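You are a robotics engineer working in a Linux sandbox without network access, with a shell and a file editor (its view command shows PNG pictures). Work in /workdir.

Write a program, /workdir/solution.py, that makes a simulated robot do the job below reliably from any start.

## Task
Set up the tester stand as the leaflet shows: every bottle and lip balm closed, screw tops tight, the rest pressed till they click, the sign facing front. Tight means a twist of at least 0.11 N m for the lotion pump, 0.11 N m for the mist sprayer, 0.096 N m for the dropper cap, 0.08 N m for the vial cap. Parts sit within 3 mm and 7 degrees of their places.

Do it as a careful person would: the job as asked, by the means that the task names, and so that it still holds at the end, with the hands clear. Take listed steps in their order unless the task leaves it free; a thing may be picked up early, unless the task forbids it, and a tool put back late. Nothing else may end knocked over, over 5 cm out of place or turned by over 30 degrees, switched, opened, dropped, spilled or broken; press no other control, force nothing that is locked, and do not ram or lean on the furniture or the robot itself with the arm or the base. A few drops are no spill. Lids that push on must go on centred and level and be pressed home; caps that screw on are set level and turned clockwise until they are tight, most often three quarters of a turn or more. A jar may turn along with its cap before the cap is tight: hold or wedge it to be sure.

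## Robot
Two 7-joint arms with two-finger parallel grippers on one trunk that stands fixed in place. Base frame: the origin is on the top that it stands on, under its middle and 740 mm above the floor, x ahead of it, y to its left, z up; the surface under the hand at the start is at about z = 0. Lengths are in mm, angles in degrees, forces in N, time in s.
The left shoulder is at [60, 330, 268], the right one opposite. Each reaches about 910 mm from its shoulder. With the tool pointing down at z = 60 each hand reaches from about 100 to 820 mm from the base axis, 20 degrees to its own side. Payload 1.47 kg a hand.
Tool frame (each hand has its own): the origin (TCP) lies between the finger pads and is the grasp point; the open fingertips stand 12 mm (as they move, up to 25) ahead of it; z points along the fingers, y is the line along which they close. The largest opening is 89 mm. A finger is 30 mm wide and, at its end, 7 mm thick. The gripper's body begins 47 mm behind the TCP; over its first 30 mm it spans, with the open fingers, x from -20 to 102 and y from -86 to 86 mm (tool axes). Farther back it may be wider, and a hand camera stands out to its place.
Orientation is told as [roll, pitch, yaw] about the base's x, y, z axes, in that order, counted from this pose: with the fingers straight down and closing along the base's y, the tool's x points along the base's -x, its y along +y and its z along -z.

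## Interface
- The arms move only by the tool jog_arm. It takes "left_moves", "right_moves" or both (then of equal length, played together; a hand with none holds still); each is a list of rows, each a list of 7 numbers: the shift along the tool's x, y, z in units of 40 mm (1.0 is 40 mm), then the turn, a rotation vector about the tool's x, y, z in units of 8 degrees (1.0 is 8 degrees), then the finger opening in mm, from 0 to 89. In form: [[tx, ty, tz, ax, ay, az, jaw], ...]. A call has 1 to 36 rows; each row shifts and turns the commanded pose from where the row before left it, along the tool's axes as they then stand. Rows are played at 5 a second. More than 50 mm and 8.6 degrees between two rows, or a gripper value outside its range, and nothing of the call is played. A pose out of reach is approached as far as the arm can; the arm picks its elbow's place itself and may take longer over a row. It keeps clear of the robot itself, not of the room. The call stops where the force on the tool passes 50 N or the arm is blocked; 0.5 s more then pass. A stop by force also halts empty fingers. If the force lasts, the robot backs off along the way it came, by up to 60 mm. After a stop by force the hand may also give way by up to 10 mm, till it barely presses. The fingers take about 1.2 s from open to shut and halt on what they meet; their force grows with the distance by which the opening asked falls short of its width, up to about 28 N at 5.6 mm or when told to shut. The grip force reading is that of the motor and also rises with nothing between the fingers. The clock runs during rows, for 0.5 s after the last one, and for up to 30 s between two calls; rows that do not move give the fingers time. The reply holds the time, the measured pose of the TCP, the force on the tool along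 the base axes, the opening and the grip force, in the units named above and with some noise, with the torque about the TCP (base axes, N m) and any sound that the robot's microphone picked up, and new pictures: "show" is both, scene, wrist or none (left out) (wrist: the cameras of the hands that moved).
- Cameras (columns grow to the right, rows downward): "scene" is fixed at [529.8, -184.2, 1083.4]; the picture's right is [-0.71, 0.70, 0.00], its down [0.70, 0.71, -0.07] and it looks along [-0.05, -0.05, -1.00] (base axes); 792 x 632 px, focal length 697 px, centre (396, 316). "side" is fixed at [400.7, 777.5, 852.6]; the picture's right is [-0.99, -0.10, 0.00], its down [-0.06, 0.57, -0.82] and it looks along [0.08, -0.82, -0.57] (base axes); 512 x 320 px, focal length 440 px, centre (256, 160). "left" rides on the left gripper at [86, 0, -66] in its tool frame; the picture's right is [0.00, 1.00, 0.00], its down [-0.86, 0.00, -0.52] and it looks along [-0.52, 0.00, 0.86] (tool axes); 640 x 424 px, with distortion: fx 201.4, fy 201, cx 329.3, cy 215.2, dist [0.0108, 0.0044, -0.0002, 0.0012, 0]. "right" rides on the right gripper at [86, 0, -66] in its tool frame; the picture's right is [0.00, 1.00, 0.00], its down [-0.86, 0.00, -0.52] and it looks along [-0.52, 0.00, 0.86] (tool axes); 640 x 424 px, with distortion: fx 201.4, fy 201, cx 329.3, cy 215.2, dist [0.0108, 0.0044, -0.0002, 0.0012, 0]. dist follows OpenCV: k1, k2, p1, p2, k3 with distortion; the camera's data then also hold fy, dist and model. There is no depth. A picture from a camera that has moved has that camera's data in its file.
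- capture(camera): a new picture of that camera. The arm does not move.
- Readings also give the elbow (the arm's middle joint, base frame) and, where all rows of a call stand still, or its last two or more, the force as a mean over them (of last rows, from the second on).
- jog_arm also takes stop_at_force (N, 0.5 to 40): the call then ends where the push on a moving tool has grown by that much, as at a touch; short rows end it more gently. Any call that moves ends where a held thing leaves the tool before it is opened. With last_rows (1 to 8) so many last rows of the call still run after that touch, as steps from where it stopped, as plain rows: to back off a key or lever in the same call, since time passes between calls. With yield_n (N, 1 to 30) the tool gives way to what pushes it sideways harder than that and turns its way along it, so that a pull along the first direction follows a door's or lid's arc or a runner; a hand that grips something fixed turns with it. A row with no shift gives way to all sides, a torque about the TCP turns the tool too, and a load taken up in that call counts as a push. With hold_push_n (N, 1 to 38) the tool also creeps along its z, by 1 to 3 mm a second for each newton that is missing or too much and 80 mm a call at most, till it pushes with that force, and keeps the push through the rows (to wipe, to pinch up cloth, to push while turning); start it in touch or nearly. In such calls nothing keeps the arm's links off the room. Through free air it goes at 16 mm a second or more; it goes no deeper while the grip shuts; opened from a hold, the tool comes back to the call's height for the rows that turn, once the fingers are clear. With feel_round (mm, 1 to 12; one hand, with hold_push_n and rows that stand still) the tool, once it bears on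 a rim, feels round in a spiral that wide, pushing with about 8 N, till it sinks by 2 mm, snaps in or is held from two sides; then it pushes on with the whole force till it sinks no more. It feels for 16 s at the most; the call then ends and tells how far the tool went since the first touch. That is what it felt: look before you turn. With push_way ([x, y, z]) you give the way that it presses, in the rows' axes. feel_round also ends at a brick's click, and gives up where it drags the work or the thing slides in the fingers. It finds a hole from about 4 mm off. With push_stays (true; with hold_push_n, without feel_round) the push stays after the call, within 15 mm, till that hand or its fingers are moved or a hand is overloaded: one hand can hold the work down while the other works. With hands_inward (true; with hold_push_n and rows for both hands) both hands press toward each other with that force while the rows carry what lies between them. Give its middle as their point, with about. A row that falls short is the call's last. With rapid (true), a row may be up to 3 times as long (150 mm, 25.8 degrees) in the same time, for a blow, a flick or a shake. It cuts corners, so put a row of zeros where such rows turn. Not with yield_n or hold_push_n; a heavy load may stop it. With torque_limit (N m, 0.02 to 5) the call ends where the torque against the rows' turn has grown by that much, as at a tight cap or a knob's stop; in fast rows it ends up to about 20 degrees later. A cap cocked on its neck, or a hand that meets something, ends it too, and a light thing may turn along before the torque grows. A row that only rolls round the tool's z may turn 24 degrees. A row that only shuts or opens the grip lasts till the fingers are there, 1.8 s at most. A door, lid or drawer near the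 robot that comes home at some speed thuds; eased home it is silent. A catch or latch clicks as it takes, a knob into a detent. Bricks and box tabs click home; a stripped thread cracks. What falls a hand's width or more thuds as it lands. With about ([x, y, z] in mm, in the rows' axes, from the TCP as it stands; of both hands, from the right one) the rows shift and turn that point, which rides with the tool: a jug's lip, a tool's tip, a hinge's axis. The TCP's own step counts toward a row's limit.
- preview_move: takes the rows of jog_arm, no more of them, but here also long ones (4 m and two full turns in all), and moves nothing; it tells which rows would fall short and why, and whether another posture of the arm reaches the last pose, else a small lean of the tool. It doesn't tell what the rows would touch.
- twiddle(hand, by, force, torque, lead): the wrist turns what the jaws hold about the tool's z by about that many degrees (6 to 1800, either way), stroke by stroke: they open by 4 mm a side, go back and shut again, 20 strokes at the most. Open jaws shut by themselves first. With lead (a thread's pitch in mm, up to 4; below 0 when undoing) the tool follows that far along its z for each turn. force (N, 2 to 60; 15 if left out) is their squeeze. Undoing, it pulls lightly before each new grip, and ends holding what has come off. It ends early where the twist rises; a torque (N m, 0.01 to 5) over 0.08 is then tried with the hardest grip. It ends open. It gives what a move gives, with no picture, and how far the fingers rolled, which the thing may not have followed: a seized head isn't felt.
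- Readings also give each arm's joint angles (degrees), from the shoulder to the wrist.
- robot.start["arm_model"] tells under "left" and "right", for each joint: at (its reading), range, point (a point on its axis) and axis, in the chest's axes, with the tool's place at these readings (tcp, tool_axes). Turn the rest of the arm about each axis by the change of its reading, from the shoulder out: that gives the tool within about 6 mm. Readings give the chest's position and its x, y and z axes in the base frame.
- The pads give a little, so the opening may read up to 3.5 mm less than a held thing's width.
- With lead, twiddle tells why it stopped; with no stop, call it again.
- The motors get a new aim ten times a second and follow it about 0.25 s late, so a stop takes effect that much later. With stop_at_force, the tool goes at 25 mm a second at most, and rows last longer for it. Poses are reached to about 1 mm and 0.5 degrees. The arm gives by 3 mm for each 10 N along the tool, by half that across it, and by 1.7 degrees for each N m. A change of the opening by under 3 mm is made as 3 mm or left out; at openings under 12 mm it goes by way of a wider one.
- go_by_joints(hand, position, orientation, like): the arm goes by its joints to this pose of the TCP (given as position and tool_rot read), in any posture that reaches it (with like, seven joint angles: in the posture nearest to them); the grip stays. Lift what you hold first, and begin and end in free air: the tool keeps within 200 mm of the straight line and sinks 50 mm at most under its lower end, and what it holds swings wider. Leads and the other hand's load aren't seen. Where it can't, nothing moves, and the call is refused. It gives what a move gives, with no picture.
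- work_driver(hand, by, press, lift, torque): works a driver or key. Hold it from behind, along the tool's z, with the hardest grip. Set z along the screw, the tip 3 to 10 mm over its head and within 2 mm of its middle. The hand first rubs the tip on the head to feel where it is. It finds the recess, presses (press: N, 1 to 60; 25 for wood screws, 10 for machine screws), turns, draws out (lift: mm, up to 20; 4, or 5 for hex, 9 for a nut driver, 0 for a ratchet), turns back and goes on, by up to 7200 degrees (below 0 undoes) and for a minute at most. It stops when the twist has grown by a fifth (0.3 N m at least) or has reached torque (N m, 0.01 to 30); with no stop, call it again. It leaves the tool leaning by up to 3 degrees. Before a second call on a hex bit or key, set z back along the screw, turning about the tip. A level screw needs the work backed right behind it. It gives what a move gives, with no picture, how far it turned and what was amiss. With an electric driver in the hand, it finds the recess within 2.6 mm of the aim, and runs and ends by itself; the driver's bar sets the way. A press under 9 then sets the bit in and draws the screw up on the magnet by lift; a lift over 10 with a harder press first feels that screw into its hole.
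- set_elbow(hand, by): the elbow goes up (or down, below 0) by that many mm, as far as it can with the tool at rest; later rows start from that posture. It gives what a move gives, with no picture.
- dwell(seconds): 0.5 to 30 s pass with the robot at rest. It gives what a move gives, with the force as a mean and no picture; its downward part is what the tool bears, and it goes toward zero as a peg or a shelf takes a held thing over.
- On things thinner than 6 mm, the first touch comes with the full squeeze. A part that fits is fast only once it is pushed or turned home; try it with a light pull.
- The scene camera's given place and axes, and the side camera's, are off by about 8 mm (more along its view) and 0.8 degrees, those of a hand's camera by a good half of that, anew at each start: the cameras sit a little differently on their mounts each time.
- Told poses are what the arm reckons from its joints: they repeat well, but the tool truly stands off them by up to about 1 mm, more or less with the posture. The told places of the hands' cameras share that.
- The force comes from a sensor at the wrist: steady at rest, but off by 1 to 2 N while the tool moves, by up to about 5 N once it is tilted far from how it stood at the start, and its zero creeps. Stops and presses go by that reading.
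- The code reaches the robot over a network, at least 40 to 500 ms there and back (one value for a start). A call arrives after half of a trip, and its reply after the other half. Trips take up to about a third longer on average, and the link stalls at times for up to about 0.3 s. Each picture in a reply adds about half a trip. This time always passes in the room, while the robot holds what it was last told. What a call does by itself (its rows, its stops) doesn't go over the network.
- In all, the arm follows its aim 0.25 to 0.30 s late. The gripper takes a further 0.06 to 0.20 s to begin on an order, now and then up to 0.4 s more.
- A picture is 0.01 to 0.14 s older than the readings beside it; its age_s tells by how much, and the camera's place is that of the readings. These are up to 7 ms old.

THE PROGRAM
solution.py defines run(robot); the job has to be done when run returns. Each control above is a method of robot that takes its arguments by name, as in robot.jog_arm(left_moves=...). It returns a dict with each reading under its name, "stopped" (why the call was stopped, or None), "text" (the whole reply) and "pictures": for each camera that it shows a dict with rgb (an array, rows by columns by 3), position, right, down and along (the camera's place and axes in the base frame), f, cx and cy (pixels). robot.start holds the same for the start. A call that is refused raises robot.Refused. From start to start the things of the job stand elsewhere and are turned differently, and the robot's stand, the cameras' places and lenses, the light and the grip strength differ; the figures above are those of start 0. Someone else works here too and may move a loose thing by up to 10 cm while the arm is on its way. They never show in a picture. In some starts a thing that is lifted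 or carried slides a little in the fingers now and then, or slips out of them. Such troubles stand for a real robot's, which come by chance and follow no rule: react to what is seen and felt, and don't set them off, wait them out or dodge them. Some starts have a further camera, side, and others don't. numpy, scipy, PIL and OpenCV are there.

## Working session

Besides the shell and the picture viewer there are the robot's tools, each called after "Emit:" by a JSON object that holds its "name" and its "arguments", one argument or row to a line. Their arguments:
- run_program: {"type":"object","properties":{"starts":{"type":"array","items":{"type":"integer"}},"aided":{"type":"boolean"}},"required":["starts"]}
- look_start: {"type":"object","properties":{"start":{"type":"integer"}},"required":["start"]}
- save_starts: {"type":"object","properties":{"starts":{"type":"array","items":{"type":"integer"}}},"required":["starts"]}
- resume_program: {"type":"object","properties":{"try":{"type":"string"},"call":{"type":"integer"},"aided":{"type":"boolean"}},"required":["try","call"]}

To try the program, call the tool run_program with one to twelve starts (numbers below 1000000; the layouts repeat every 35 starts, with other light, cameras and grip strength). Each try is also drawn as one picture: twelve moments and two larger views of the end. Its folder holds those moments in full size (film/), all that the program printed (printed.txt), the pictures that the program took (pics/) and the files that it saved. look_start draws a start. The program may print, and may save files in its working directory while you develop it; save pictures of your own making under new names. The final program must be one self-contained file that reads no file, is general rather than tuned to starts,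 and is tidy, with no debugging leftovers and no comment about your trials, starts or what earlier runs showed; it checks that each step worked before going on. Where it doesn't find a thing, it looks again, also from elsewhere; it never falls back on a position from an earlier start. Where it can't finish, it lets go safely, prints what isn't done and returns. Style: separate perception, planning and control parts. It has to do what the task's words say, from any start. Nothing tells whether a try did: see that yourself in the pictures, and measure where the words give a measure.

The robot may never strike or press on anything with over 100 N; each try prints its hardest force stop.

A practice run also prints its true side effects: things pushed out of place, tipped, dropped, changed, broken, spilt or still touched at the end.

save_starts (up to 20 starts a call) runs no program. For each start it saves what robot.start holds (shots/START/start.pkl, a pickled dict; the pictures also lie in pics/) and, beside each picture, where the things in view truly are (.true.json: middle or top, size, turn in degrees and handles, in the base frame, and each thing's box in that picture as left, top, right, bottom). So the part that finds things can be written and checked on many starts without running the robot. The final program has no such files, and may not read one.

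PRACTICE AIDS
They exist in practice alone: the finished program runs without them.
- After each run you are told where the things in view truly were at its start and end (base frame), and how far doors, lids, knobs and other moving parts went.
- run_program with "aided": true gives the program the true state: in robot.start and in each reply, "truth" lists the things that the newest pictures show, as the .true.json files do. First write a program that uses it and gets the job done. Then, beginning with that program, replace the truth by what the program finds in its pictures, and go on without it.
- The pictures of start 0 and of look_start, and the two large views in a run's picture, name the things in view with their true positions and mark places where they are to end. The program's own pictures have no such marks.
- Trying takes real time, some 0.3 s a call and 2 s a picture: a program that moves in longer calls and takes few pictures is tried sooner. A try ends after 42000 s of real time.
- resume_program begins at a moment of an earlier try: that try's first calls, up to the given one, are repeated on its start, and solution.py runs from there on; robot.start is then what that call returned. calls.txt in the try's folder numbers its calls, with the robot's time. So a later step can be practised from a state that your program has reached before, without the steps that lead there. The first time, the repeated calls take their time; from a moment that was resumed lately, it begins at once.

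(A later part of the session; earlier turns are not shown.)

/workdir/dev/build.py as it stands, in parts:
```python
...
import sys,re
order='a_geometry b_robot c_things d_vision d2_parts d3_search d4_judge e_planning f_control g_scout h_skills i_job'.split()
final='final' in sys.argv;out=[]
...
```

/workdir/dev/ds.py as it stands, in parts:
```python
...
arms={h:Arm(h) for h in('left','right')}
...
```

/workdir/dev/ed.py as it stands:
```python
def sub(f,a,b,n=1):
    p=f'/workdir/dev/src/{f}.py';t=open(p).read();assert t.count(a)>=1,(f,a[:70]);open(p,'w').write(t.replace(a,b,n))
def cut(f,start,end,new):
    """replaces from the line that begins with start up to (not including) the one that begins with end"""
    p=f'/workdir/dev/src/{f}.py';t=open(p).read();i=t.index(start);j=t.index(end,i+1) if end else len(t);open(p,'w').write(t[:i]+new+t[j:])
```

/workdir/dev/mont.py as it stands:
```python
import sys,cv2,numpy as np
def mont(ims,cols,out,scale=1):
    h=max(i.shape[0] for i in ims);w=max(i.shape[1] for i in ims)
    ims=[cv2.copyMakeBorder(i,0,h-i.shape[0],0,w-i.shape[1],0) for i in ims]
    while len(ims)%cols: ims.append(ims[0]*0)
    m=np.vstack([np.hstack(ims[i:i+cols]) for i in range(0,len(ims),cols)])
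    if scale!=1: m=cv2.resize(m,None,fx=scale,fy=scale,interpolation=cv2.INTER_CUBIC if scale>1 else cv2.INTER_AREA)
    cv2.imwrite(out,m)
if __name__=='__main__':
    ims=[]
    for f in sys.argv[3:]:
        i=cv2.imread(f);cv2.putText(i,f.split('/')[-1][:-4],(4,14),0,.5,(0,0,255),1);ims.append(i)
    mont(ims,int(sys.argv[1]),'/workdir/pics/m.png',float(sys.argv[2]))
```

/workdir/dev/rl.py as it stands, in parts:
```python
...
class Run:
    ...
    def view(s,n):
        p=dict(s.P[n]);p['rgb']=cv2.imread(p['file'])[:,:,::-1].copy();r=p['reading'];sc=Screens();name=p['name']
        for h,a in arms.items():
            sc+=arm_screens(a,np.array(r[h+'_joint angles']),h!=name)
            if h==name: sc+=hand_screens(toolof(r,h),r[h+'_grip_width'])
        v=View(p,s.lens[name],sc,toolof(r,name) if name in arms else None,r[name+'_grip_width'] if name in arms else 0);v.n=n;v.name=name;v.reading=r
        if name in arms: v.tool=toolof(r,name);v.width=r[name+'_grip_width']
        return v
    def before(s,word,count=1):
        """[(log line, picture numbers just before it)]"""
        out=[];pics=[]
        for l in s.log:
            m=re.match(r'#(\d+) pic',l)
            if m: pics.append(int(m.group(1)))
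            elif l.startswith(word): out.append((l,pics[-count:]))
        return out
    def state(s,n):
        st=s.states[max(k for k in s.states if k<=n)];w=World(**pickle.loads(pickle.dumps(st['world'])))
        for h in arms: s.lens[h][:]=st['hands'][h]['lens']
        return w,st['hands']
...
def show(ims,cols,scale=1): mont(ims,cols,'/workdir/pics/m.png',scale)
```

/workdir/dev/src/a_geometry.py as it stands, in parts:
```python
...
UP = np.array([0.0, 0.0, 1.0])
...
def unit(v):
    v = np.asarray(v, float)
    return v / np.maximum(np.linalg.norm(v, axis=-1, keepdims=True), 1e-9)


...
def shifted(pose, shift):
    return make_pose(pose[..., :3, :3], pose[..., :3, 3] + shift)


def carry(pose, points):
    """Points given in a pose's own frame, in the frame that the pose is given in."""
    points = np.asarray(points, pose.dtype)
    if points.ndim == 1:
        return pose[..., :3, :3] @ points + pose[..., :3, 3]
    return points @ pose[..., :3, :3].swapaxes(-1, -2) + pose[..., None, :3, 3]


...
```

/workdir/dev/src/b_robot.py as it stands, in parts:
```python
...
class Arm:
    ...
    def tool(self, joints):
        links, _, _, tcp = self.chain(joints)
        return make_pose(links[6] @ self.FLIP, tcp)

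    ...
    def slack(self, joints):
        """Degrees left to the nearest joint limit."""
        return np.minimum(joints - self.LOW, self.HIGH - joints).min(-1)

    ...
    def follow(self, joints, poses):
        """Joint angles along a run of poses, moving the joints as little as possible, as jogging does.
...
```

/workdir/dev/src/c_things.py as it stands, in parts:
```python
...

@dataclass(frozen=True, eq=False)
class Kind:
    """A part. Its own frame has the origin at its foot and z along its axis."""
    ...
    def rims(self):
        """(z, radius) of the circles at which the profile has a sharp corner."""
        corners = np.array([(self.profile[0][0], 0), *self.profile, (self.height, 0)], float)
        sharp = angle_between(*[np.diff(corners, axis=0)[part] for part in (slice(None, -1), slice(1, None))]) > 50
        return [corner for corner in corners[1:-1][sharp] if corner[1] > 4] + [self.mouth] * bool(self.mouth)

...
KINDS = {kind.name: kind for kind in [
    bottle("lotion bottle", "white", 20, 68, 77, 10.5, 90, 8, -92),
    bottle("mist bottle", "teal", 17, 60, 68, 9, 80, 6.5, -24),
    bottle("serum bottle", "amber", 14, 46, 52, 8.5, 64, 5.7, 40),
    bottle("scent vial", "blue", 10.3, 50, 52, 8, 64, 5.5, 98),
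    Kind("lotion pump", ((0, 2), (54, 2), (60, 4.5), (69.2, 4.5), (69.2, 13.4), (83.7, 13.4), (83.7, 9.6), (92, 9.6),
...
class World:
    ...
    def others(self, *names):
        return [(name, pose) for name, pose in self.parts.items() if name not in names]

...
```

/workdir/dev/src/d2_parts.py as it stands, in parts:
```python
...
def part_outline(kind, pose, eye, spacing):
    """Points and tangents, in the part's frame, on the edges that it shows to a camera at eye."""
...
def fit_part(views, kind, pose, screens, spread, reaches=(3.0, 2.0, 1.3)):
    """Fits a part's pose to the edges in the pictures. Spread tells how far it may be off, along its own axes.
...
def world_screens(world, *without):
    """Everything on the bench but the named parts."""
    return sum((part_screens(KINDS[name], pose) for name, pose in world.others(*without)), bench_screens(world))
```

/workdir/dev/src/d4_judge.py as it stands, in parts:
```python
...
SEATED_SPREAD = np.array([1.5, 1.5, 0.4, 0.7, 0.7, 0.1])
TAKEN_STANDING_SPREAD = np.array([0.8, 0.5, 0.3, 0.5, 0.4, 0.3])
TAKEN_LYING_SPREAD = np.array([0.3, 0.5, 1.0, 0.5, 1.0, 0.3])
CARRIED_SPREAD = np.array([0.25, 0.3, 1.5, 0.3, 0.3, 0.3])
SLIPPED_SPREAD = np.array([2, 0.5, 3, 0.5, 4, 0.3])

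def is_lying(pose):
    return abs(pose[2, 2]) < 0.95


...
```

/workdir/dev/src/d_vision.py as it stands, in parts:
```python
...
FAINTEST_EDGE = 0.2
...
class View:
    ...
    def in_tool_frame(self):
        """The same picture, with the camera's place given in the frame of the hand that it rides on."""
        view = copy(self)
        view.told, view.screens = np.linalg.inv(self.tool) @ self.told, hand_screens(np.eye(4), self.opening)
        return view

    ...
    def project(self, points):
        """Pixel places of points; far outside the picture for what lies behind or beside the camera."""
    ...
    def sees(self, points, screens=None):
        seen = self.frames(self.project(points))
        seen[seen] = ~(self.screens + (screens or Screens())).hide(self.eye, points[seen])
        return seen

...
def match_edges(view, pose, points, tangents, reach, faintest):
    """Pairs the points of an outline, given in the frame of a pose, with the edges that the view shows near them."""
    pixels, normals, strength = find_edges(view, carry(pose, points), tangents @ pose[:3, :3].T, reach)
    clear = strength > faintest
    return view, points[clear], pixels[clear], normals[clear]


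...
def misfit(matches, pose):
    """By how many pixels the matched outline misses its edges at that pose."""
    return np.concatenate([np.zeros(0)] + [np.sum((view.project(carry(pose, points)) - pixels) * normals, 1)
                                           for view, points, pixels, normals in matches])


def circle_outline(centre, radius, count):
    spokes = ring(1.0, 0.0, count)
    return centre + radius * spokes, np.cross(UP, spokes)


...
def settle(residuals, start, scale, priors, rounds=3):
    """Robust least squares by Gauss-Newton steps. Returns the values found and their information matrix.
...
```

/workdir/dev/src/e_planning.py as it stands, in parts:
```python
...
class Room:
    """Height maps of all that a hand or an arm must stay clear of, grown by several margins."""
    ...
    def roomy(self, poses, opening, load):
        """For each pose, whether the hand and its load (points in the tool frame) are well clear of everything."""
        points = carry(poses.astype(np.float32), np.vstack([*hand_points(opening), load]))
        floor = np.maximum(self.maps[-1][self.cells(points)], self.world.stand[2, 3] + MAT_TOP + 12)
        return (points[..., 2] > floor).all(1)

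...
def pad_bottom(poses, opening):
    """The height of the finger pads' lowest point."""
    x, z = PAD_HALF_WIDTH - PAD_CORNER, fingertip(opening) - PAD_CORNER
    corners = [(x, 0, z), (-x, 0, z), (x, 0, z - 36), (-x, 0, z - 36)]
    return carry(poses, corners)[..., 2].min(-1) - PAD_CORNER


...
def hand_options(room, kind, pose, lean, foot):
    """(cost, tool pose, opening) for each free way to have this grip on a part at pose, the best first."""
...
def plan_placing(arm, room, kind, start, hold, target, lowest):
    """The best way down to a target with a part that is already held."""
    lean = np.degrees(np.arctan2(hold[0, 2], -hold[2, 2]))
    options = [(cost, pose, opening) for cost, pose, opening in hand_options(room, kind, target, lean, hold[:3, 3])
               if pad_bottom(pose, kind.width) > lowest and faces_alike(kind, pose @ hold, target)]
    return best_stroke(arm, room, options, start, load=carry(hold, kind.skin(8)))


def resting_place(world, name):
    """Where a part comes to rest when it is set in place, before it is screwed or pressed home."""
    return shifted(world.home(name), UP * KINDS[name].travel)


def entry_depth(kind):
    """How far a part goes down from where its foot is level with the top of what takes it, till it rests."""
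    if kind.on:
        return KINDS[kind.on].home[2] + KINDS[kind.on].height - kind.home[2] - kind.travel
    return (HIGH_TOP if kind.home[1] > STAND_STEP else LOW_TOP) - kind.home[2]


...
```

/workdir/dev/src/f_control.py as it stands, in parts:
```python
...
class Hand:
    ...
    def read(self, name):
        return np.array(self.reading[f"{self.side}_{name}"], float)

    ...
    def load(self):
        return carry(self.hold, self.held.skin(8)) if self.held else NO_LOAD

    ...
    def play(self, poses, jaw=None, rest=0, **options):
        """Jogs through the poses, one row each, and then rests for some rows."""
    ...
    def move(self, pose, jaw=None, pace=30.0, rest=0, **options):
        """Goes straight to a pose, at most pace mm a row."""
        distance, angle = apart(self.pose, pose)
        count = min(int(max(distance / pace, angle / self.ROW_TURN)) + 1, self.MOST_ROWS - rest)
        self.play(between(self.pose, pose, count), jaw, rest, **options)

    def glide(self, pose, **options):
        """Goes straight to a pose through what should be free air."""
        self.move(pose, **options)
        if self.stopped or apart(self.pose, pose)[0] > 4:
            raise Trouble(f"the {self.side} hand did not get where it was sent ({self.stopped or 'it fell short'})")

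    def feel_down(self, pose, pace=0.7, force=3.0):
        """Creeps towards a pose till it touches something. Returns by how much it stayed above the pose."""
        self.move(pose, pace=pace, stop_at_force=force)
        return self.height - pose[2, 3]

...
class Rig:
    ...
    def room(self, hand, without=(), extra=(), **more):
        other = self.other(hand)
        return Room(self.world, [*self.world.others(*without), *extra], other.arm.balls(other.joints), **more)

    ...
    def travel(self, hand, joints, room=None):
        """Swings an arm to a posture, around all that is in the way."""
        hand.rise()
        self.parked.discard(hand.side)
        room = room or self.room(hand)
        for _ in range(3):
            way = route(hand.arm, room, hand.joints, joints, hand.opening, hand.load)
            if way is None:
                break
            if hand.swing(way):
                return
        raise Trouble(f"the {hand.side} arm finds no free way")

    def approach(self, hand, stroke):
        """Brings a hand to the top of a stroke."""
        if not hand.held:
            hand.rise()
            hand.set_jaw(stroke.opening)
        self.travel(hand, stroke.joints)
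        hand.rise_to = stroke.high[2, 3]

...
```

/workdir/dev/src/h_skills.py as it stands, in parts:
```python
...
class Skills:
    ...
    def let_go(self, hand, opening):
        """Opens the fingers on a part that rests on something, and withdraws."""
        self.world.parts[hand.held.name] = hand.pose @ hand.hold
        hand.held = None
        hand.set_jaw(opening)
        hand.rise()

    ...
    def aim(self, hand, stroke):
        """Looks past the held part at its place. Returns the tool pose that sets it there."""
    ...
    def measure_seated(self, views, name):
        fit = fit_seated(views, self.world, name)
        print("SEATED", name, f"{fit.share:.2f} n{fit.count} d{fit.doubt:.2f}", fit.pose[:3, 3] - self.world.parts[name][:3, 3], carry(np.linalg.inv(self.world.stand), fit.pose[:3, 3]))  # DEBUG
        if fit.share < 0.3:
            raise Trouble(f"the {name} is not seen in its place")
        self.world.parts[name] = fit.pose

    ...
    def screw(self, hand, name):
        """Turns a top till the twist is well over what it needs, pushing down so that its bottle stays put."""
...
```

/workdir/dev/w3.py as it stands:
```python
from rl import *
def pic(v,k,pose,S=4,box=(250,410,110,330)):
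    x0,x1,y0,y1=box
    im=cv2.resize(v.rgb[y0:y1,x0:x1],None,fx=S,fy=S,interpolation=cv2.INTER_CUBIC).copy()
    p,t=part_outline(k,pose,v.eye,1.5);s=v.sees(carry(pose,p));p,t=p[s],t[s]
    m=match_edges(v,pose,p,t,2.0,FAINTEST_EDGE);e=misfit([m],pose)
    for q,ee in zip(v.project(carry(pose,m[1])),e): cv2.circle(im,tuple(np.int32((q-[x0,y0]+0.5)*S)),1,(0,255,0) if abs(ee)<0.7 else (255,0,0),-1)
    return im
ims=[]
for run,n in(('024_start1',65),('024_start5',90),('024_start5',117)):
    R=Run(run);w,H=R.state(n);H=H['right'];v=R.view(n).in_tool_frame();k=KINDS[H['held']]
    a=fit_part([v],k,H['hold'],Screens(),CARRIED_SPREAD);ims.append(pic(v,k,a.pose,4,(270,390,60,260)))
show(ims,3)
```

View /workdir/pics/m.png

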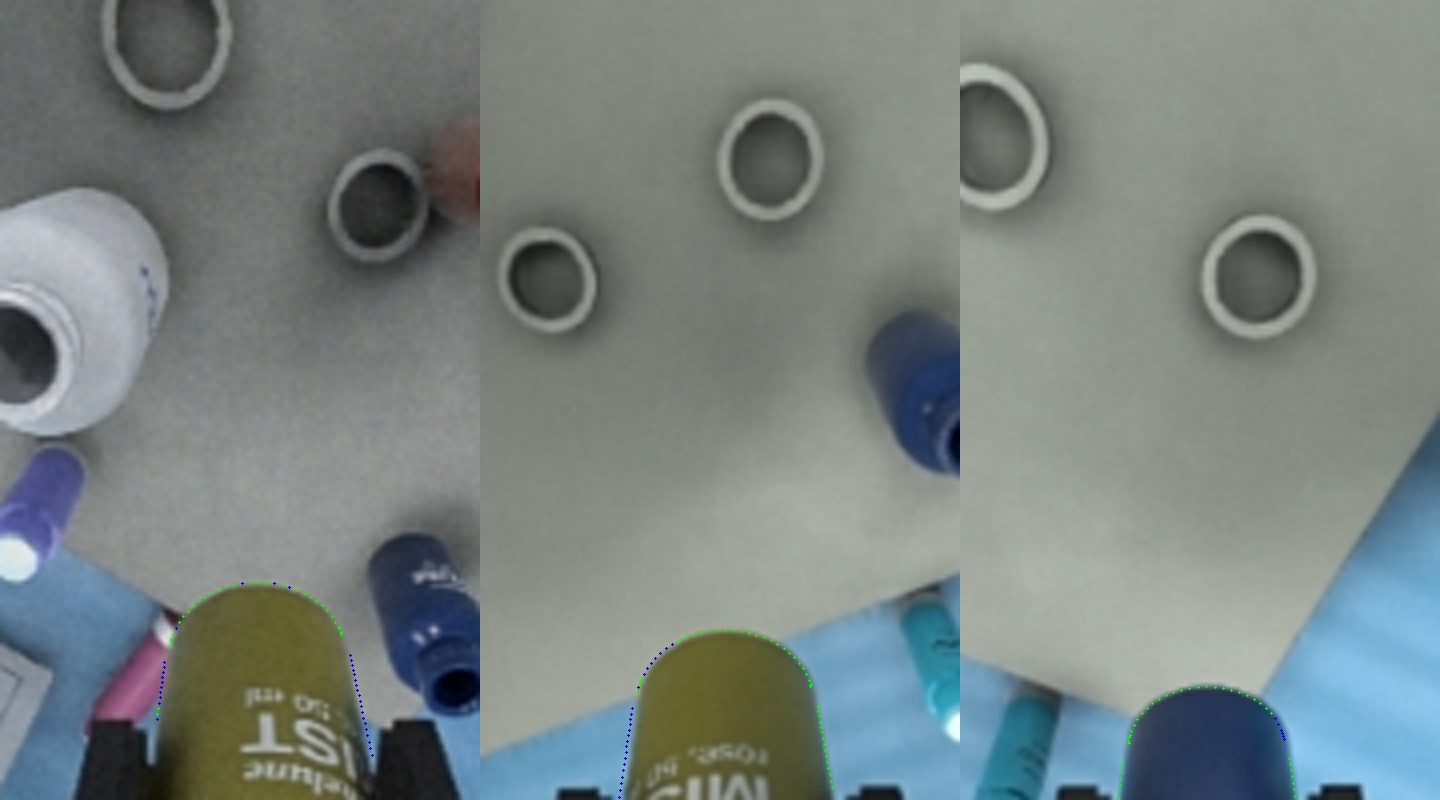

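```bash
cd /workdir/dev; sed -i 's/(270,390,60,260)/(270,390,195,400)/; s/im=cv2.resize(v.rgb\[y0:y1,x0:x1\]/im=cv2.resize(v.rgb[y0:y1,x0:x1,::-1]/; s/(255,0,0)/(0,0,255)/' w3.py; python w3.py
```

```text
(no output)
```

View /workdir/pics/m.png

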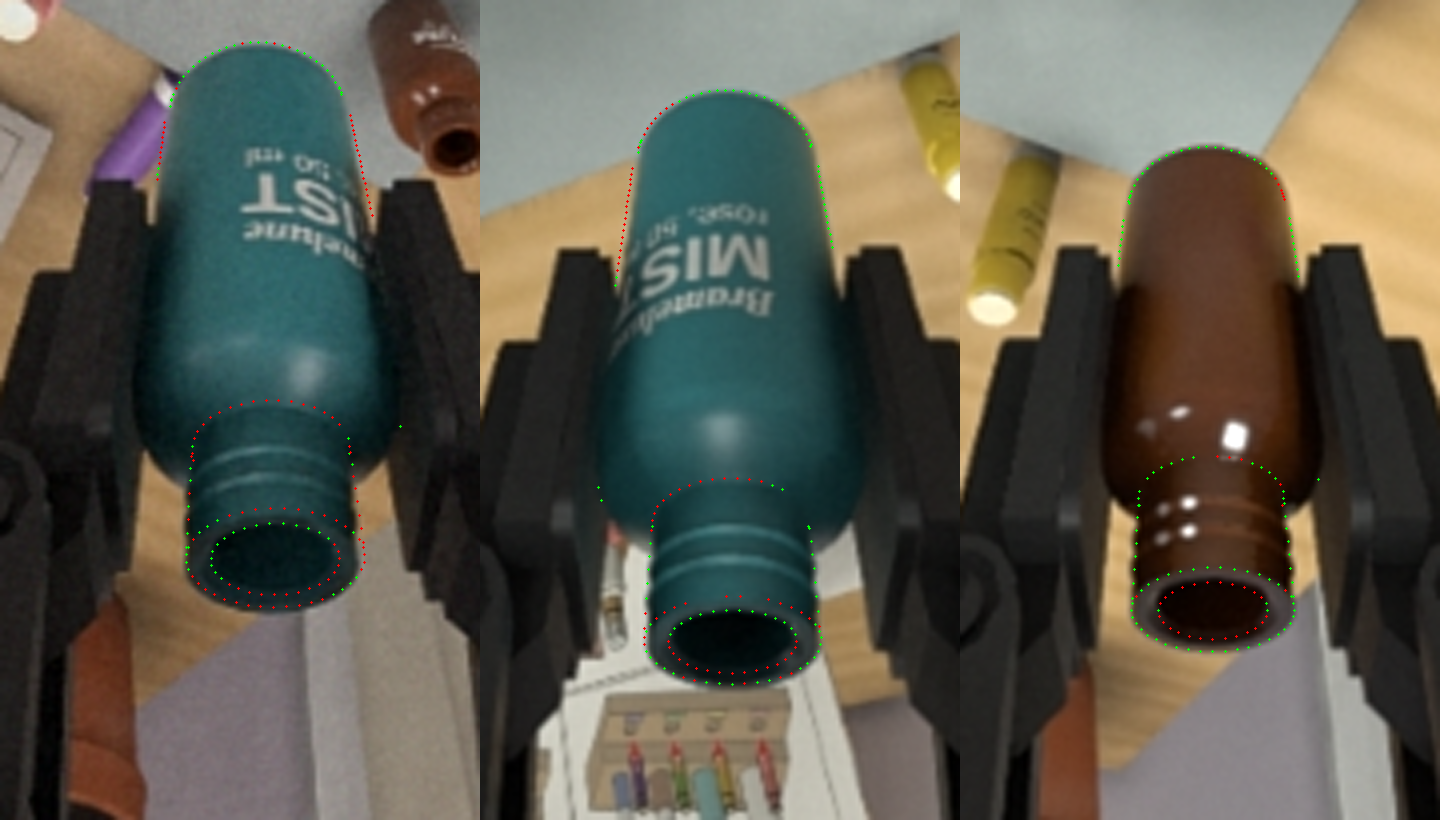

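```bash
cd /workdir/dev; cat > w4.py <<'E'
from rl import *
from collections import defaultdict
D=defaultdict(list)
for run in('024_start1','024_start5','024_start8','023_start0'):
    R=Run(run)
    for l,ns in R.before('SIGHT',1)+R.before('SEATED',1):
        n=ns[0]
        try: w,H=R.state(n)
        except Exception: continue
        name=' '.join(l.split()[1:3])
        if name not in list(KINDS)[:4] or name not in w.parts or is_lying(w.parts[name]): continue
        v=R.view(n);k=KINDS[name];sc=world_screens(w,name)
        pose=fit_part([v],k,w.parts[name],sc,np.array([2,2,.1,.1,.1,.1])).pose
        out=[]
        for r0 in(k.profile[-1][1],k.mouth[1]+0.4):
            p,t=circle_outline(UP*k.height,r0,60);s=v.sees(carry(pose,p),sc);x=np.zeros(3)
            for reach in(2,1.5,1):
                q=p+x[2]*unit(p*[1,1,0])+[x[0],x[1],0];m=match_edges(v,pose,q[s],t[s],reach,0.3);x0=x.copy()
                x,_=settle(lambda y:misfit([(v,m[1]+(y[2]-x0[2])*unit(m[1]*[1,1,0])+[y[0]-x0[0],y[1]-x0[1],0],m[2],m[3])],pose),x,0.4,lambda y:y*0.1)
            away=unit((pose[:3,3]-v.eye)*[1,1,0]);out+=[r0+x[2],(pose[:3,:3]@[x[0],x[1],0])@away]
        D[name].append(out)
np.set_printoptions(precision=2)
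for n,a in D.items(): print(n,len(a),KINDS[n].profile[-1],KINDS[n].mouth,np.median(a,0),np.std(a,0))
T=json.load(open('/workdir/shots/0/pics/000_scene.true.json'))['things']
print([(t['name'],t.get('size')) for t in T])
E
python w4.py
```

```text
mist bottle 10 (80, 9) (80, 6.5) [ 9.03 -0.    6.23 -0.49] [0.2  0.14 0.45 0.55]
serum bottle 9 (64, 8.5) (64, 5.7) [ 8.4  -0.02  5.66 -0.5 ] [0.25 0.13 0.27 0.38]
scent vial 7 (64, 8) (64, 5.5) [ 7.98  0.1   5.97 -0.1 ] [0.31 0.17 0.54 0.64]
lotion bottle 9 (90, 10.5) (90, 8) [10.63 -0.07  7.67 -0.45] [0.17 0.22 0.53 0.36]
[('lotion bottle', [40.0, 40.0, 90.0]), ('mist bottle', [34.0, 34.0, 80.0]), ('serum bottle', [28.0, 28.0, 64.0]), ('scent vial', [21.0, 21.0, 64.0]), ('lip balm tube', [17.0, 17.0, 60.0]), ('lip balm tube', [17.0, 17.0, 60.0]), ('lip balm tube', [17.0, 17.0, 60.0]), ('lip balm tube', [17.0, 17.0, 60.0]), ('header sign', [170.0, 4.0, 110.0]), ('lotion pump', [27.0, 27.0, 107.0]), ('wide clear cover', [25.0, 25.0, 27.0]), ('mist sprayer', [24.0, 24.0, 97.0]), ('slim clear cover', [22.0, 22.0, 27.0]), ('dropper cap', [23.0, 23.0, 84.0]), ('roller insert', [15.0, 15.0, 21.0]), ('vial cap', [21.0, 21.0, 29.0])]
```

```bash
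cd /workdir/dev; grep -n "mouth" src/*.py | cut -c1-170; cat > e3.py <<'E'
from ed import *
sub('c_things','return [corner for corner in corners[1:-1][sharp] if corner[1] > 4] + [self.mouth] * bool(self.mouth)',
 'return [corner for corner in corners[1:-1][sharp] if corner[1] > 4] + [self.mouth] * (self.mouth[:1] == (0,))')
sub('d4_judge','TAKEN_STANDING_SPREAD = np.array([0.8, 0.5, 0.3, 0.5, 0.4, 0.3])','TAKEN_STANDING_SPREAD = np.array([0.8, 1.0, 0.3, 1.2, 0.5, 0.3])')
sub('d4_judge','TAKEN_LYING_SPREAD = np.array([0.3, 0.5, 1.0, 0.5, 1.0, 0.3])','TAKEN_LYING_SPREAD = np.array([0.3, 1.0, 1.0, 1.2, 1.0, 0.3])')
sub('d4_judge','CARRIED_SPREAD = np.array([0.25, 0.3, 1.5, 0.3, 0.3, 0.3])','CARRIED_SPREAD = np.array([0.3, 0.6, 1.0, 0.6, 0.4, 0.3])')
sub('d4_judge','SLIPPED_SPREAD = np.array([2, 0.5, 3, 0.5, 4, 0.3])','SLIPPED_SPREAD = np.array([2, 1.0, 3, 1.2, 4, 0.3])')
sub('e_planning','''@dataclass
class Stroke:''','''def way_up(arm, room, start, opening, load):
    """How far the tool should go straight up to be well clear of everything, as far as the arm can follow."""
    pose, rise = arm.tool(start), 0.0
    while rise < 300 and not room.roomy(shifted(pose, UP * rise)[None], opening, load)[0]:
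        track, kept = arm.follow(start[None], shifted(pose, UP * (rise + 15))[None])
        start = track[0, -1]
        if not kept[0] or arm.slack(start) < 2:
            break
        rise += 15
    return rise


@dataclass
class Stroke:''')
sub('f_control','''        room = room or self.room(hand)
        for _ in range(3):''','''        room = room or self.room(hand)
        rise = way_up(hand.arm, room, hand.joints, hand.opening, hand.load)
        if rise:
            hand.move(shifted(hand.pose, UP * rise))
        for _ in range(3):''')
E
python e3.py; cat > x2.py <<'E'
def experiment(job):
    rig=job.rig;h=rig.right;S=job.skills;w=job.world;kind=h.held;name=kind.name
    off,wide,push=map(float,open('/workdir/dev/param.txt').read().split())
    target=resting_place(w,name)
    stroke=plan_placing(h.arm,rig.room(h),kind,h.joints,h.hold,target,target[2,3]+kind.reach)
    rig.approach(h,stroke);low=S.aim(h,stroke);depth=entry_depth(kind)
    h.glide(shifted(low,UP*(depth+6)));aim=shifted(low,low[:3,1]*off)
    h.feel_down(shifted(aim,UP*18),pace=1.8);h.feel_down(shifted(aim,-UP*6))
    print('GAP',h.height-low[2,3])
    way=(-UP@h.pose[:3,:3]).tolist()
    for _ in range(2):
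        h.play([],rest=3,hold_push_n=push,feel_round=wide,push_way=way)
        print(h.reading['text'][-500:]);print('GAP',h.height-low[2,3],np.linalg.inv(low)[:3,:3]@(h.pose[:3,3]-low[:3,3]))
    rig.view('right')
    S.let_go(h,stroke.opening);w.parts[name]=resting_place(w,name);w.seated.add(name);S.measure_seated([rig.view('right')],name)
    S.screw(h,name);rig.view('right');S.measure_seated([rig.view('right')],name)
E
echo "2.2 4 8" > param.txt; echo "024_start8 196" > resume.txt; python build.py x2.py
```

```text
src/c_things.py:34:    mouth: tuple = ()                            # (z, radius) of its opening
src/c_things.py:76:        return [corner for corner in corners[1:-1][sharp] if corner[1] > 4] + [self.mouth] * bool(self.mouth)
src/c_things.py:90:                mouth=(height, bore))
src/c_things.py:115:         (2, 29), 2, (98, BACK_ROW, 87), "roller insert", 6.2, 0.08, mouth=(0, 8)),
src/c_things.py:120:           (2, 16), 2, (-90 + 60 * i, FRONT_ROW, 63.3), f"{colour} tube", 2.2, mouth=(0, 7))
src/c_things.py:139:    return replace(kind, profile=tuple(profile), mouth=())
src/d3_search.py:103:        paint[(skin[:, 2] == kind.mouth[0]) & (np.hypot(*skin[:, :2].T) < kind.mouth[1])] = LAYERS.index("black")
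src/d4_judge.py:43:def mouth_to_foot(views, kind, pose, screens):
src/d4_judge.py:76:        return mouth_to_foot(views, kind, fit.pose, screens)
2804 lines
```

Emit:
{"name": "resume_program", "arguments": {
  "try": "024_start8",
  "call": 196
}}

```text
start 8: the program ran to its end; ended at 321 s after 0 calls; force stops 0; side effects: testers lotion pump is still touched; picture: runs/027_start8/film.png
truly, at the start (base frame, mm): lotion bottle middle [591.0, -527.0, 53.0], turned 135.0 degrees; mist bottle middle [640.0, -593.0, 48.0], turned 46.0 degrees; serum bottle middle [683.0, -618.0, 40.0], turned 135.0 degrees; scent vial middle [772.0, -476.0, 40.0], turned 158.0 degrees; lip balm tube middle [622.0, -442.0, 38.0], turned -37.0 degrees; lip balm tube middle [656.0, -276.0, 38.0], turned 83.0 degrees; lip balm tube middle [794.0, -400.0, 38.0], turned 4.0 degrees; lip balm tube middle [724.0, -371.0, 38.0], turned -23.0 degrees; header sign middle [432.0, -417.0, 63.0], turned 135.0 degrees; lotion pump middle [270.0, -320.0, 14.0], turned 10.0 degrees; wide clear cover middle [480.0, -135.0, 22.0], turned -132.0 degrees; mist sprayer middle [274.0, -218.0, 60.0], turned 135.0 degrees; slim clear cover middle [374.0, 2.0, 19.0], turned -12.0 degrees; dropper cap middle [186.0, -244.0, 12.0], turned 169.0 degrees; roller insert middle [145.0, -131.0, 8.0], turned 126.0 degrees; vial cap middle [433.0, -65.0, 19.0], turned 115.0 degrees
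truly, at the end (base frame, mm): lotion bottle middle [570.0, -409.0, 79.0], turned 135.0 degrees; mist bottle middle [520.0, -361.0, 74.0], turned 68.0 degrees; serum bottle middle [476.0, -316.0, 66.0], turned 163.0 degrees; scent vial middle [435.0, -275.0, 66.0], turned 128.0 degrees; lip balm tube middle [622.0, -442.0, 38.0], turned -37.0 degrees; lip balm tube middle [656.0, -276.0, 38.0], turned 83.0 degrees; lip balm tube middle [794.0, -400.0, 38.0], turned 4.0 degrees; lip balm tube middle [723.0, -371.0, 38.0], turned -23.0 degrees; header sign middle [431.0, -417.0, 63.0], turned 135.0 degrees; lotion pump middle [523.0, -96.0, 324.0], turned -158.0 degrees; wide clear cover middle [480.0, -135.0, 22.0], turned -132.0 degrees; mist sprayer middle [274.0, -218.0, 60.0], turned 135.0 degrees; slim clear cover middle [374.0, 0.0, 19.0], turned -98.0 degrees; dropper cap middle [186.0, -244.0, 12.0], turned 169.0 degrees; roller insert middle [145.0, -131.0, 8.0], turned 126.0 degrees; vial cap middle [431.0, -66.0, 19.0], turned -157.0 degrees
Traceback (most recent call last):
CPU 0 WALL 0 calls 0
```

```bash
cd /workdir/dev; tail -12 ../runs/027_start8/out.txt; sed -n '/^#19[0-9]/p' ../runs/024_start8/out.txt | cut -c1-150
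```

```text
    ~~~~^^^
  File "solution.py", line 2779, in run
    job.carry_out()
    ~~~~~~~~~~~~~^^
  File "solution.py", line 2811, in experiment
    rig.approach(h,stroke);low=S.aim(h,stroke);depth=entry_depth(kind)
    ~~~~~~~~~~~~^^^^^^^^^^
  File "solution.py", line 2252, in approach
    self.travel(hand, stroke.joints)
                      ^^^^^^^^^^^^^
AttributeError: 'NoneType' object has no attribute 'joints'
CPU 0 WALL 0 calls 0
#190 pic right
#191 313s R jog1  p[244.9,-324.7,51.2] r[0,5,-170] F[0.3,-0.2,0.1] M[0.020,0.020,0.010] w44.8 g0 
#192 315s R jog8 {'stop_at_force': 4.0} p[246.2,-325.6,29.9] r[-0,5,-170] F[0.0,-0.3,0.1] M[0.040,-0.020,0.020] w44.8 g0 
#193 316s R jog1  p[246.1,-325.8,29.8] r[-0,5,-170] F[0.1,-0.6,0.1] M[0.070,-0.010,0.020] w26.8 g28 
#194 318s R jog2  p[245.8,-326.1,80.6] r[-0,5,-170] F[0.3,-0.3,-0.2] M[0.030,0.020,0.010] w26.8 g28 
#195 pic right
#196 321s R go_by_j dq5 q[94,-16,-40,136,91,-38,-69]  p[495.3,-100.5,314.8] r[-12,56,-178] F[1.4,0.0,-0.4] M[0.010,0.090,0.070] w26.8 g28 
#197 go_by_joints REFUSED it found no way there; nothing moved {'hand': 'right', 'position': [362.8016296711007, -189.15935735896818, 87.9722006774838
#198 go_by_joints REFUSED it found no way there; nothing moved {'hand': 'right', 'position': [558.363575608895, -163.22562438743878, 87.99329675532545
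#199 go_by_joints REFUSED it found no way there; nothing moved {'hand': 'right', 'position': [558.3635756170396, -163.22562438829593, 87.9932967514820
```

```bash
cd /workdir/dev; sed -i 's/target\[2,3\]+kind.reach)/target[2,3]+kind.reach-2.5)/' x2.py; python build.py x2.py
```

```text
2804 lines
```

Emit:
{"name": "resume_program", "arguments": {
  "try": "024_start8",
  "call": 196
}}

```text
start 8: the program ran to its end; ended at 321 s after 0 calls; force stops 0; side effects: testers lotion pump is still touched; picture: runs/028_start8/film.png
truly, at the start (base frame, mm): lotion bottle middle [591.0, -527.0, 53.0], turned 135.0 degrees; mist bottle middle [640.0, -593.0, 48.0], turned 46.0 degrees; serum bottle middle [683.0, -618.0, 40.0], turned 135.0 degrees; scent vial middle [772.0, -476.0, 40.0], turned 158.0 degrees; lip balm tube middle [622.0, -442.0, 38.0], turned -37.0 degrees; lip balm tube middle [656.0, -276.0, 38.0], turned 83.0 degrees; lip balm tube middle [794.0, -400.0, 38.0], turned 4.0 degrees; lip balm tube middle [724.0, -371.0, 38.0], turned -23.0 degrees; header sign middle [432.0, -417.0, 63.0], turned 135.0 degrees; lotion pump middle [270.0, -320.0, 14.0], turned 10.0 degrees; wide clear cover middle [480.0, -135.0, 22.0], turned -132.0 degrees; mist sprayer middle [274.0, -218.0, 60.0], turned 135.0 degrees; slim clear cover middle [374.0, 2.0, 19.0], turned -12.0 degrees; dropper cap middle [186.0, -244.0, 12.0], turned 169.0 degrees; roller insert middle [145.0, -131.0, 8.0], turned 126.0 degrees; vial cap middle [433.0, -65.0, 19.0], turned 115.0 degrees
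truly, at the end (base frame, mm): lotion bottle middle [570.0, -409.0, 79.0], turned 135.0 degrees; mist bottle middle [520.0, -361.0, 74.0], turned 68.0 degrees; serum bottle middle [476.0, -316.0, 66.0], turned 163.0 degrees; scent vial middle [435.0, -275.0, 66.0], turned 128.0 degrees; lip balm tube middle [622.0, -442.0, 38.0], turned -37.0 degrees; lip balm tube middle [656.0, -276.0, 38.0], turned 83.0 degrees; lip balm tube middle [794.0, -400.0, 38.0], turned 4.0 degrees; lip balm tube middle [723.0, -371.0, 38.0], turned -23.0 degrees; header sign middle [431.0, -417.0, 63.0], turned 135.0 degrees; lotion pump middle [523.0, -96.0, 324.0], turned -158.0 degrees; wide clear cover middle [480.0, -135.0, 22.0], turned -132.0 degrees; mist sprayer middle [274.0, -218.0, 60.0], turned 135.0 degrees; slim clear cover middle [374.0, 0.0, 19.0], turned -98.0 degrees; dropper cap middle [186.0, -244.0, 12.0], turned 169.0 degrees; roller insert middle [145.0, -131.0, 8.0], turned 126.0 degrees; vial cap middle [431.0, -66.0, 19.0], turned -157.0 degrees
Traceback (most recent call last):
CPU 0 WALL 0 calls 0
```

```bash
cd /workdir/dev; grep -v "^#.*pic" ../runs/028_start8/out.txt | cut -c1-330 | head -70
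```

```text
Traceback (most recent call last):
  File "solution.py", line 2799, in run
    _run(r)
    ~~~~^^^
  File "solution.py", line 2779, in run
    job.carry_out()
    ~~~~~~~~~~~~~^^
  File "solution.py", line 2811, in experiment
    rig.approach(h,stroke);low=S.aim(h,stroke);depth=entry_depth(kind)
    ~~~~~~~~~~~~^^^^^^^^^^
  File "solution.py", line 2252, in approach
    self.travel(hand, stroke.joints)
                      ^^^^^^^^^^^^^
AttributeError: 'NoneType' object has no attribute 'joints'
CPU 0 WALL 0 calls 0
```

```bash
cd /workdir/dev; sed -n '/^#200 /,/^#216 /p' ../runs/024_start5/out.txt | cut -c1-170; echo "024_start5 204" > resume.txt
```

```text
#200 352s R jog8 {'stop_at_force': 4.0} p[272.5,-35.1,30.3] r[-0,-16,-10] F[-0.1,-0.2,0.6] M[0.020,0.050,-0.020] w44.9 g0 
#201 354s R jog1  p[272.9,-35.0,31.2] r[0,-16,-10] F[0.7,0.4,1.4] M[0.000,0.030,-0.020] w26.5 g28 
#202 355s R jog2  p[273.1,-35.3,79.1] r[0,-16,-10] F[0.3,0.2,-0.2] M[-0.010,0.030,-0.020] w26.5 g28 
#203 pic right
HOLD 0.86 n263 d0.73 [ 2.7 -0.2 -2.6] 3.2
#204 360s R go_by_j dq12 q[44,-2,-18,120,-57,43,26]  p[605.5,-173.7,310.5] r[43,22,-136] F[0.3,-0.5,0.8] M[0.090,0.140,0.020] w26.5 g28 
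#205 362s R go_by_j dq3 q[62,10,-46,126,-75,73,130]  p[563.1,-393.9,266.7] r[-1,75,109] F[1.0,-0.1,1.7] M[0.250,0.150,-0.140] w26.5 g28 
#206 364s R jog2  p[564.4,-394.1,220.7] r[1,72,111] F[1.1,-0.4,1.7] M[0.260,0.160,-0.120] w26.5 g28 
#207 pic right
#208 365s R jog1  p[570.5,-411.5,221.9] r[0,71,110] F[0.9,-0.2,1.8] M[0.270,0.150,-0.110] w26.5 g28 
#209 pic right
HOLD 0.77 n528 d0.40 [-0.3  0.2  0.6] 0.1
SEATED lotion bottle 0.90 n235 d0.39 [0.4 1.4 0. ] [-91.5  15.5  34. ]
#210 366s R jog1  p[564.3,-393.6,216.1] r[1,72,111] F[1.0,-0.1,1.7] M[0.260,0.140,-0.130] w26.5 g28 
#211 374s R jog36 {'stop_at_force': 3.0} p[563.4,-390.7,152.9] r[0,71,110] F[1.0,-0.1,1.9] M[0.270,0.160,-0.140] w26.5 g27 
#212 380s R jog35 {'stop_at_force': 3.0} p[563.6,-392.8,139.1] r[0,72,110] F[0.7,-0.5,2.2] M[0.210,0.150,-0.130] w26.5 g28 STOP24 touch
INSERT lotion pump [0. 0. 0.] gap 4.1 foot 52.1
#213 381s R jog2  p[564.6,-393.1,140.7] r[1,71,111] F[0.5,-0.5,0.7] M[0.240,0.170,-0.110] w26.5 g28 
#214 383s R jog17 {'stop_at_force': 3.0} p[564.4,-393.1,138.8] r[1,71,111] F[0.5,-0.3,2.1] M[0.260,0.160,-0.110] w26.5 g28 STOP7 touch
INSERT lotion pump [0.9 0.  0. ] gap 3.8 foot 51.7
#215 384s R jog2  p[564.5,-392.5,141.1] r[1,72,111] F[0.3,-1.5,0.4] M[0.180,0.220,-0.110] w26.5 g28 
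#216 386s R jog18 {'stop_at_force': 3.0} p[564.6,-392.0,139.0] r[1,72,111] F[0.5,-0.7,2.4] M[0.230,0.180,-0.150] w26.5 g28 STOP6 touch
```

Emit:
{"name": "resume_program", "arguments": {
  "try": "024_start5",
  "call": 204
}}

```text
start 5: the program ran to its end; ended at 360 s after 0 calls; force stops 0; side effects: testers lotion pump is still touched; picture: runs/029_start5/film.png
truly, at the start (base frame, mm): lotion bottle middle [590.0, -527.0, 53.0], turned 135.0 degrees; mist bottle middle [640.0, -576.0, 48.0], turned 135.0 degrees; serum bottle middle [693.0, -611.0, 40.0], turned 14.0 degrees; scent vial middle [834.0, -572.0, 10.0], turned -131.0 degrees; lip balm tube middle [798.0, -442.0, 38.0], turned 29.0 degrees; lip balm tube middle [620.0, -653.0, 30.0], turned 87.0 degrees; lip balm tube middle [766.0, -612.0, 30.0], turned 140.0 degrees; lip balm tube middle [716.0, -359.0, 38.0], turned -141.0 degrees; header sign middle [431.0, -417.0, 63.0], turned 135.0 degrees; lotion pump middle [307.0, -41.0, 13.0], turned 80.0 degrees; wide clear cover middle [195.0, -84.0, 14.0], turned -169.0 degrees; mist sprayer middle [274.0, -218.0, 60.0], turned 135.0 degrees; slim clear cover middle [377.0, -32.0, 19.0], turned -31.0 degrees; dropper cap middle [297.0, -296.0, 20.0], turned 16.0 degrees; roller insert middle [212.0, -139.0, 15.0], turned -61.0 degrees; vial cap middle [270.0, -172.0, 19.0], turned -121.0 degrees
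truly, at the end (base frame, mm): lotion bottle middle [569.0, -409.0, 79.0], turned 122.0 degrees; mist bottle middle [521.0, -360.0, 74.0], turned -155.0 degrees; serum bottle middle [476.0, -316.0, 66.0], turned 45.0 degrees; scent vial middle [435.0, -274.0, 66.0], turned 119.0 degrees; lip balm tube middle [798.0, -442.0, 38.0], turned 29.0 degrees; lip balm tube middle [620.0, -653.0, 30.0], turned 87.0 degrees; lip balm tube middle [766.0, -612.0, 30.0], turned 140.0 degrees; lip balm tube middle [716.0, -358.0, 38.0], turned -141.0 degrees; header sign middle [431.0, -417.0, 63.0], turned 135.0 degrees; lotion pump middle [604.0, -200.0, 281.0], turned -178.0 degrees; wide clear cover middle [195.0, -84.0, 14.0], turned -169.0 degrees; mist sprayer middle [274.0, -218.0, 60.0], turned 135.0 degrees; slim clear cover middle [377.0, -32.0, 19.0], turned -31.0 degrees; dropper cap middle [297.0, -296.0, 20.0], turned 16.0 degrees; roller insert middle [212.0, -139.0, 15.0], turned -61.0 degrees; vial cap middle [270.0, -172.0, 19.0], turned -121.0 degrees
Traceback (most recent call last):
CPU 1 WALL 0 calls 0
```

```bash
cd /workdir/dev; grep -v "^#.*pic" ../runs/029_start5/out.txt | cut -c1-330 | head -60
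```

```text
Traceback (most recent call last):
  File "solution.py", line 2799, in run
    _run(r)
    ~~~~^^^
  File "solution.py", line 2779, in run
    job.carry_out()
    ~~~~~~~~~~~~~^^
  File "solution.py", line 2811, in experiment
    rig.approach(h,stroke);low=S.aim(h,stroke);depth=entry_depth(kind)
    ~~~~~~~~~~~~^^^^^^^^^^
  File "solution.py", line 2252, in approach
    self.travel(hand, stroke.joints)
                      ^^^^^^^^^^^^^
AttributeError: 'NoneType' object has no attribute 'joints'
CPU 1 WALL 0 calls 0
```

```bash
cd /workdir/dev; cat > w5.py <<'E'
from rl import *
R=Run('024_start5');w,H=R.state(204);H=H['right'];k=KINDS[H['held']];hold=H['hold'];print(hold)
t=resting_place(w,k.name);arm=arms['right'];room=Room(w,w.others(),np.array([[0,600,500.]]))
lean=np.degrees(np.arctan2(hold[0,2],-hold[2,2]));print(lean)
o=hand_options(room,k,t,lean,hold[:3,3]);print(len(o),[(c,pad_bottom(p,k.width)-t[2,3]) for c,p,_ in o[:3]],k.reach)
E
python w5.py
```

```text
[[ -0.3  -0.    0.9 -76.9]
 [  0.    1.    0.   -0.4]
 [ -0.9   0.   -0.3  43.1]
 [  0.    0.    0.    1. ]]
71.55695753889862
30 [(np.float64(1.0), np.float64(64.30364771388778)), (np.float64(1.0), np.float64(64.30364771388778)), (np.float64(1.0), np.float64(64.30364771388778))] 67
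```

```bash
cd /workdir/dev; cat > w3.py <<'E'
from rl import *
def pic(v,k,pose,S=4,box=(250,410,110,330)):
    x0,x1,y0,y1=box
    im=cv2.resize(v.rgb[y0:y1,x0:x1,::-1],None,fx=S,fy=S,interpolation=cv2.INTER_CUBIC).copy()
    if pose is None: return im
    p,t=part_outline(k,pose,v.eye,1.5);s=v.sees(carry(pose,p));p,t=p[s],t[s]
    m=match_edges(v,pose,p,t,2.0,FAINTEST_EDGE);e=misfit([m],pose)
    for q,ee in zip(v.project(carry(pose,m[1])),e): cv2.circle(im,tuple(np.int32((q-[x0,y0]+0.5)*S)),1,(0,255,0) if abs(ee)<0.7 else (0,0,255),-1)
    return im
if __name__=='__main__':
    R=Run('024_start5');w,H=R.state(203);H=H['right'];v=R.view(203).in_tool_frame();k=KINDS[H['held']]
    w,H2=R.state(204);B=(285,375,170,400)
    w0,_=R.state(199);v0=R.view(199)
    ims=[pic(v,k,p,4,B) for p in(H['hold'],H2['right']['hold'])]+[pic(v0,k,w0.parts[k.name],4,B)]
    show(ims,3)
E
python w3.py; grep -n "lotion pump" ../runs/024_start5/out.txt | head -8 | cut -c1-200
```

```text
19:SURVEY set() {'sign': [0.0, 120.0, 105.0, np.int64(0), 1], 'lotion bottle': [-190.0, 85.0, 65.0, np.int64(0), 0], 'mist bottle': [-260.0, 85.0, 57.0, np.int64(0), 0], 'pink tube': [-277.0, -122.0, 
249:STEP lotion pump
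255:LOCATE lotion pump {'wide cover'} [373.7 -44.9  13.1] [ 0.7 -0.3 -0.9] h170 t91
256:PLAN lotion pump 6.2 right [-81.9   0.   40.3] (35, -16, 45, 1.2) (-205, 75, 45, 2.0)
260:SIGHT lotion pump 0.74 0.75 n293 d0.60 [ 0.1 -0.3 -0.1]
263:SIGHT lotion pump 0.72 0.68 n308 d0.48 [ 0.4 -0.  -0.2]
281:INSERT lotion pump [0. 0. 0.] gap 4.1 foot 52.1
284:INSERT lotion pump [0.9 0.  0. ] gap 3.8 foot 51.7Traceback (most recent call last):
  File "/workdir/dev/w3.py", line 13, in <module>
    w0,_=R.state(199);v0=R.view(199)
                         ~~~~~~^^^^^
  File "/workdir/dev/rl.py", line 22, in view
    p=dict(s.P[n]);p['rgb']=cv2.imread(p['file'])[:,:,::-1].copy();r=p['reading'];sc=Screens();name=p['name']
           ~~~^^^
KeyError: 199
```

View /workdir/pics/m.png

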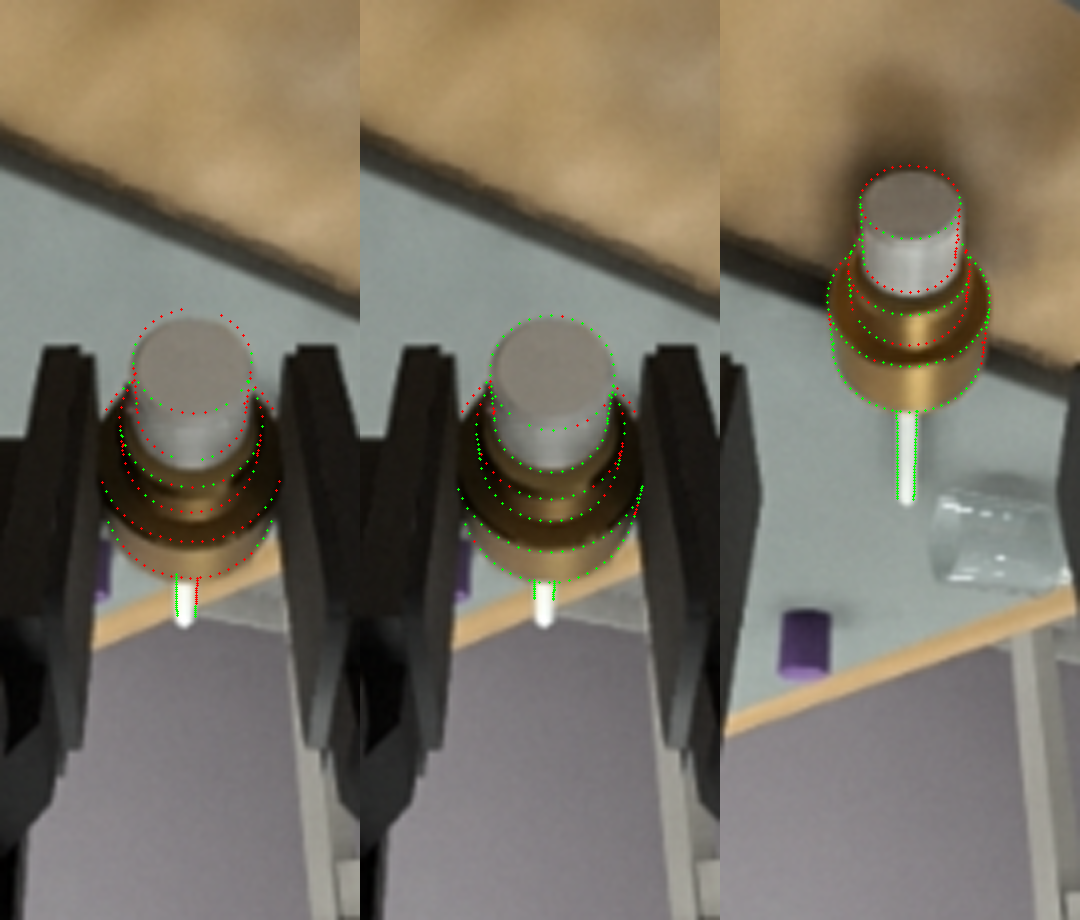

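```bash
cd /workdir/dev; python - <<'E'
import re
t=open('w3.py').read().replace("w0,_=R.state(199);v0=R.view(199)","n0=max(n for n in R.ns if n<203);w0,_=R.state(n0);v0=R.view(n0)")
open('w3.py','w').write(t)
E
python w3.py
```

```text
(no output)
```

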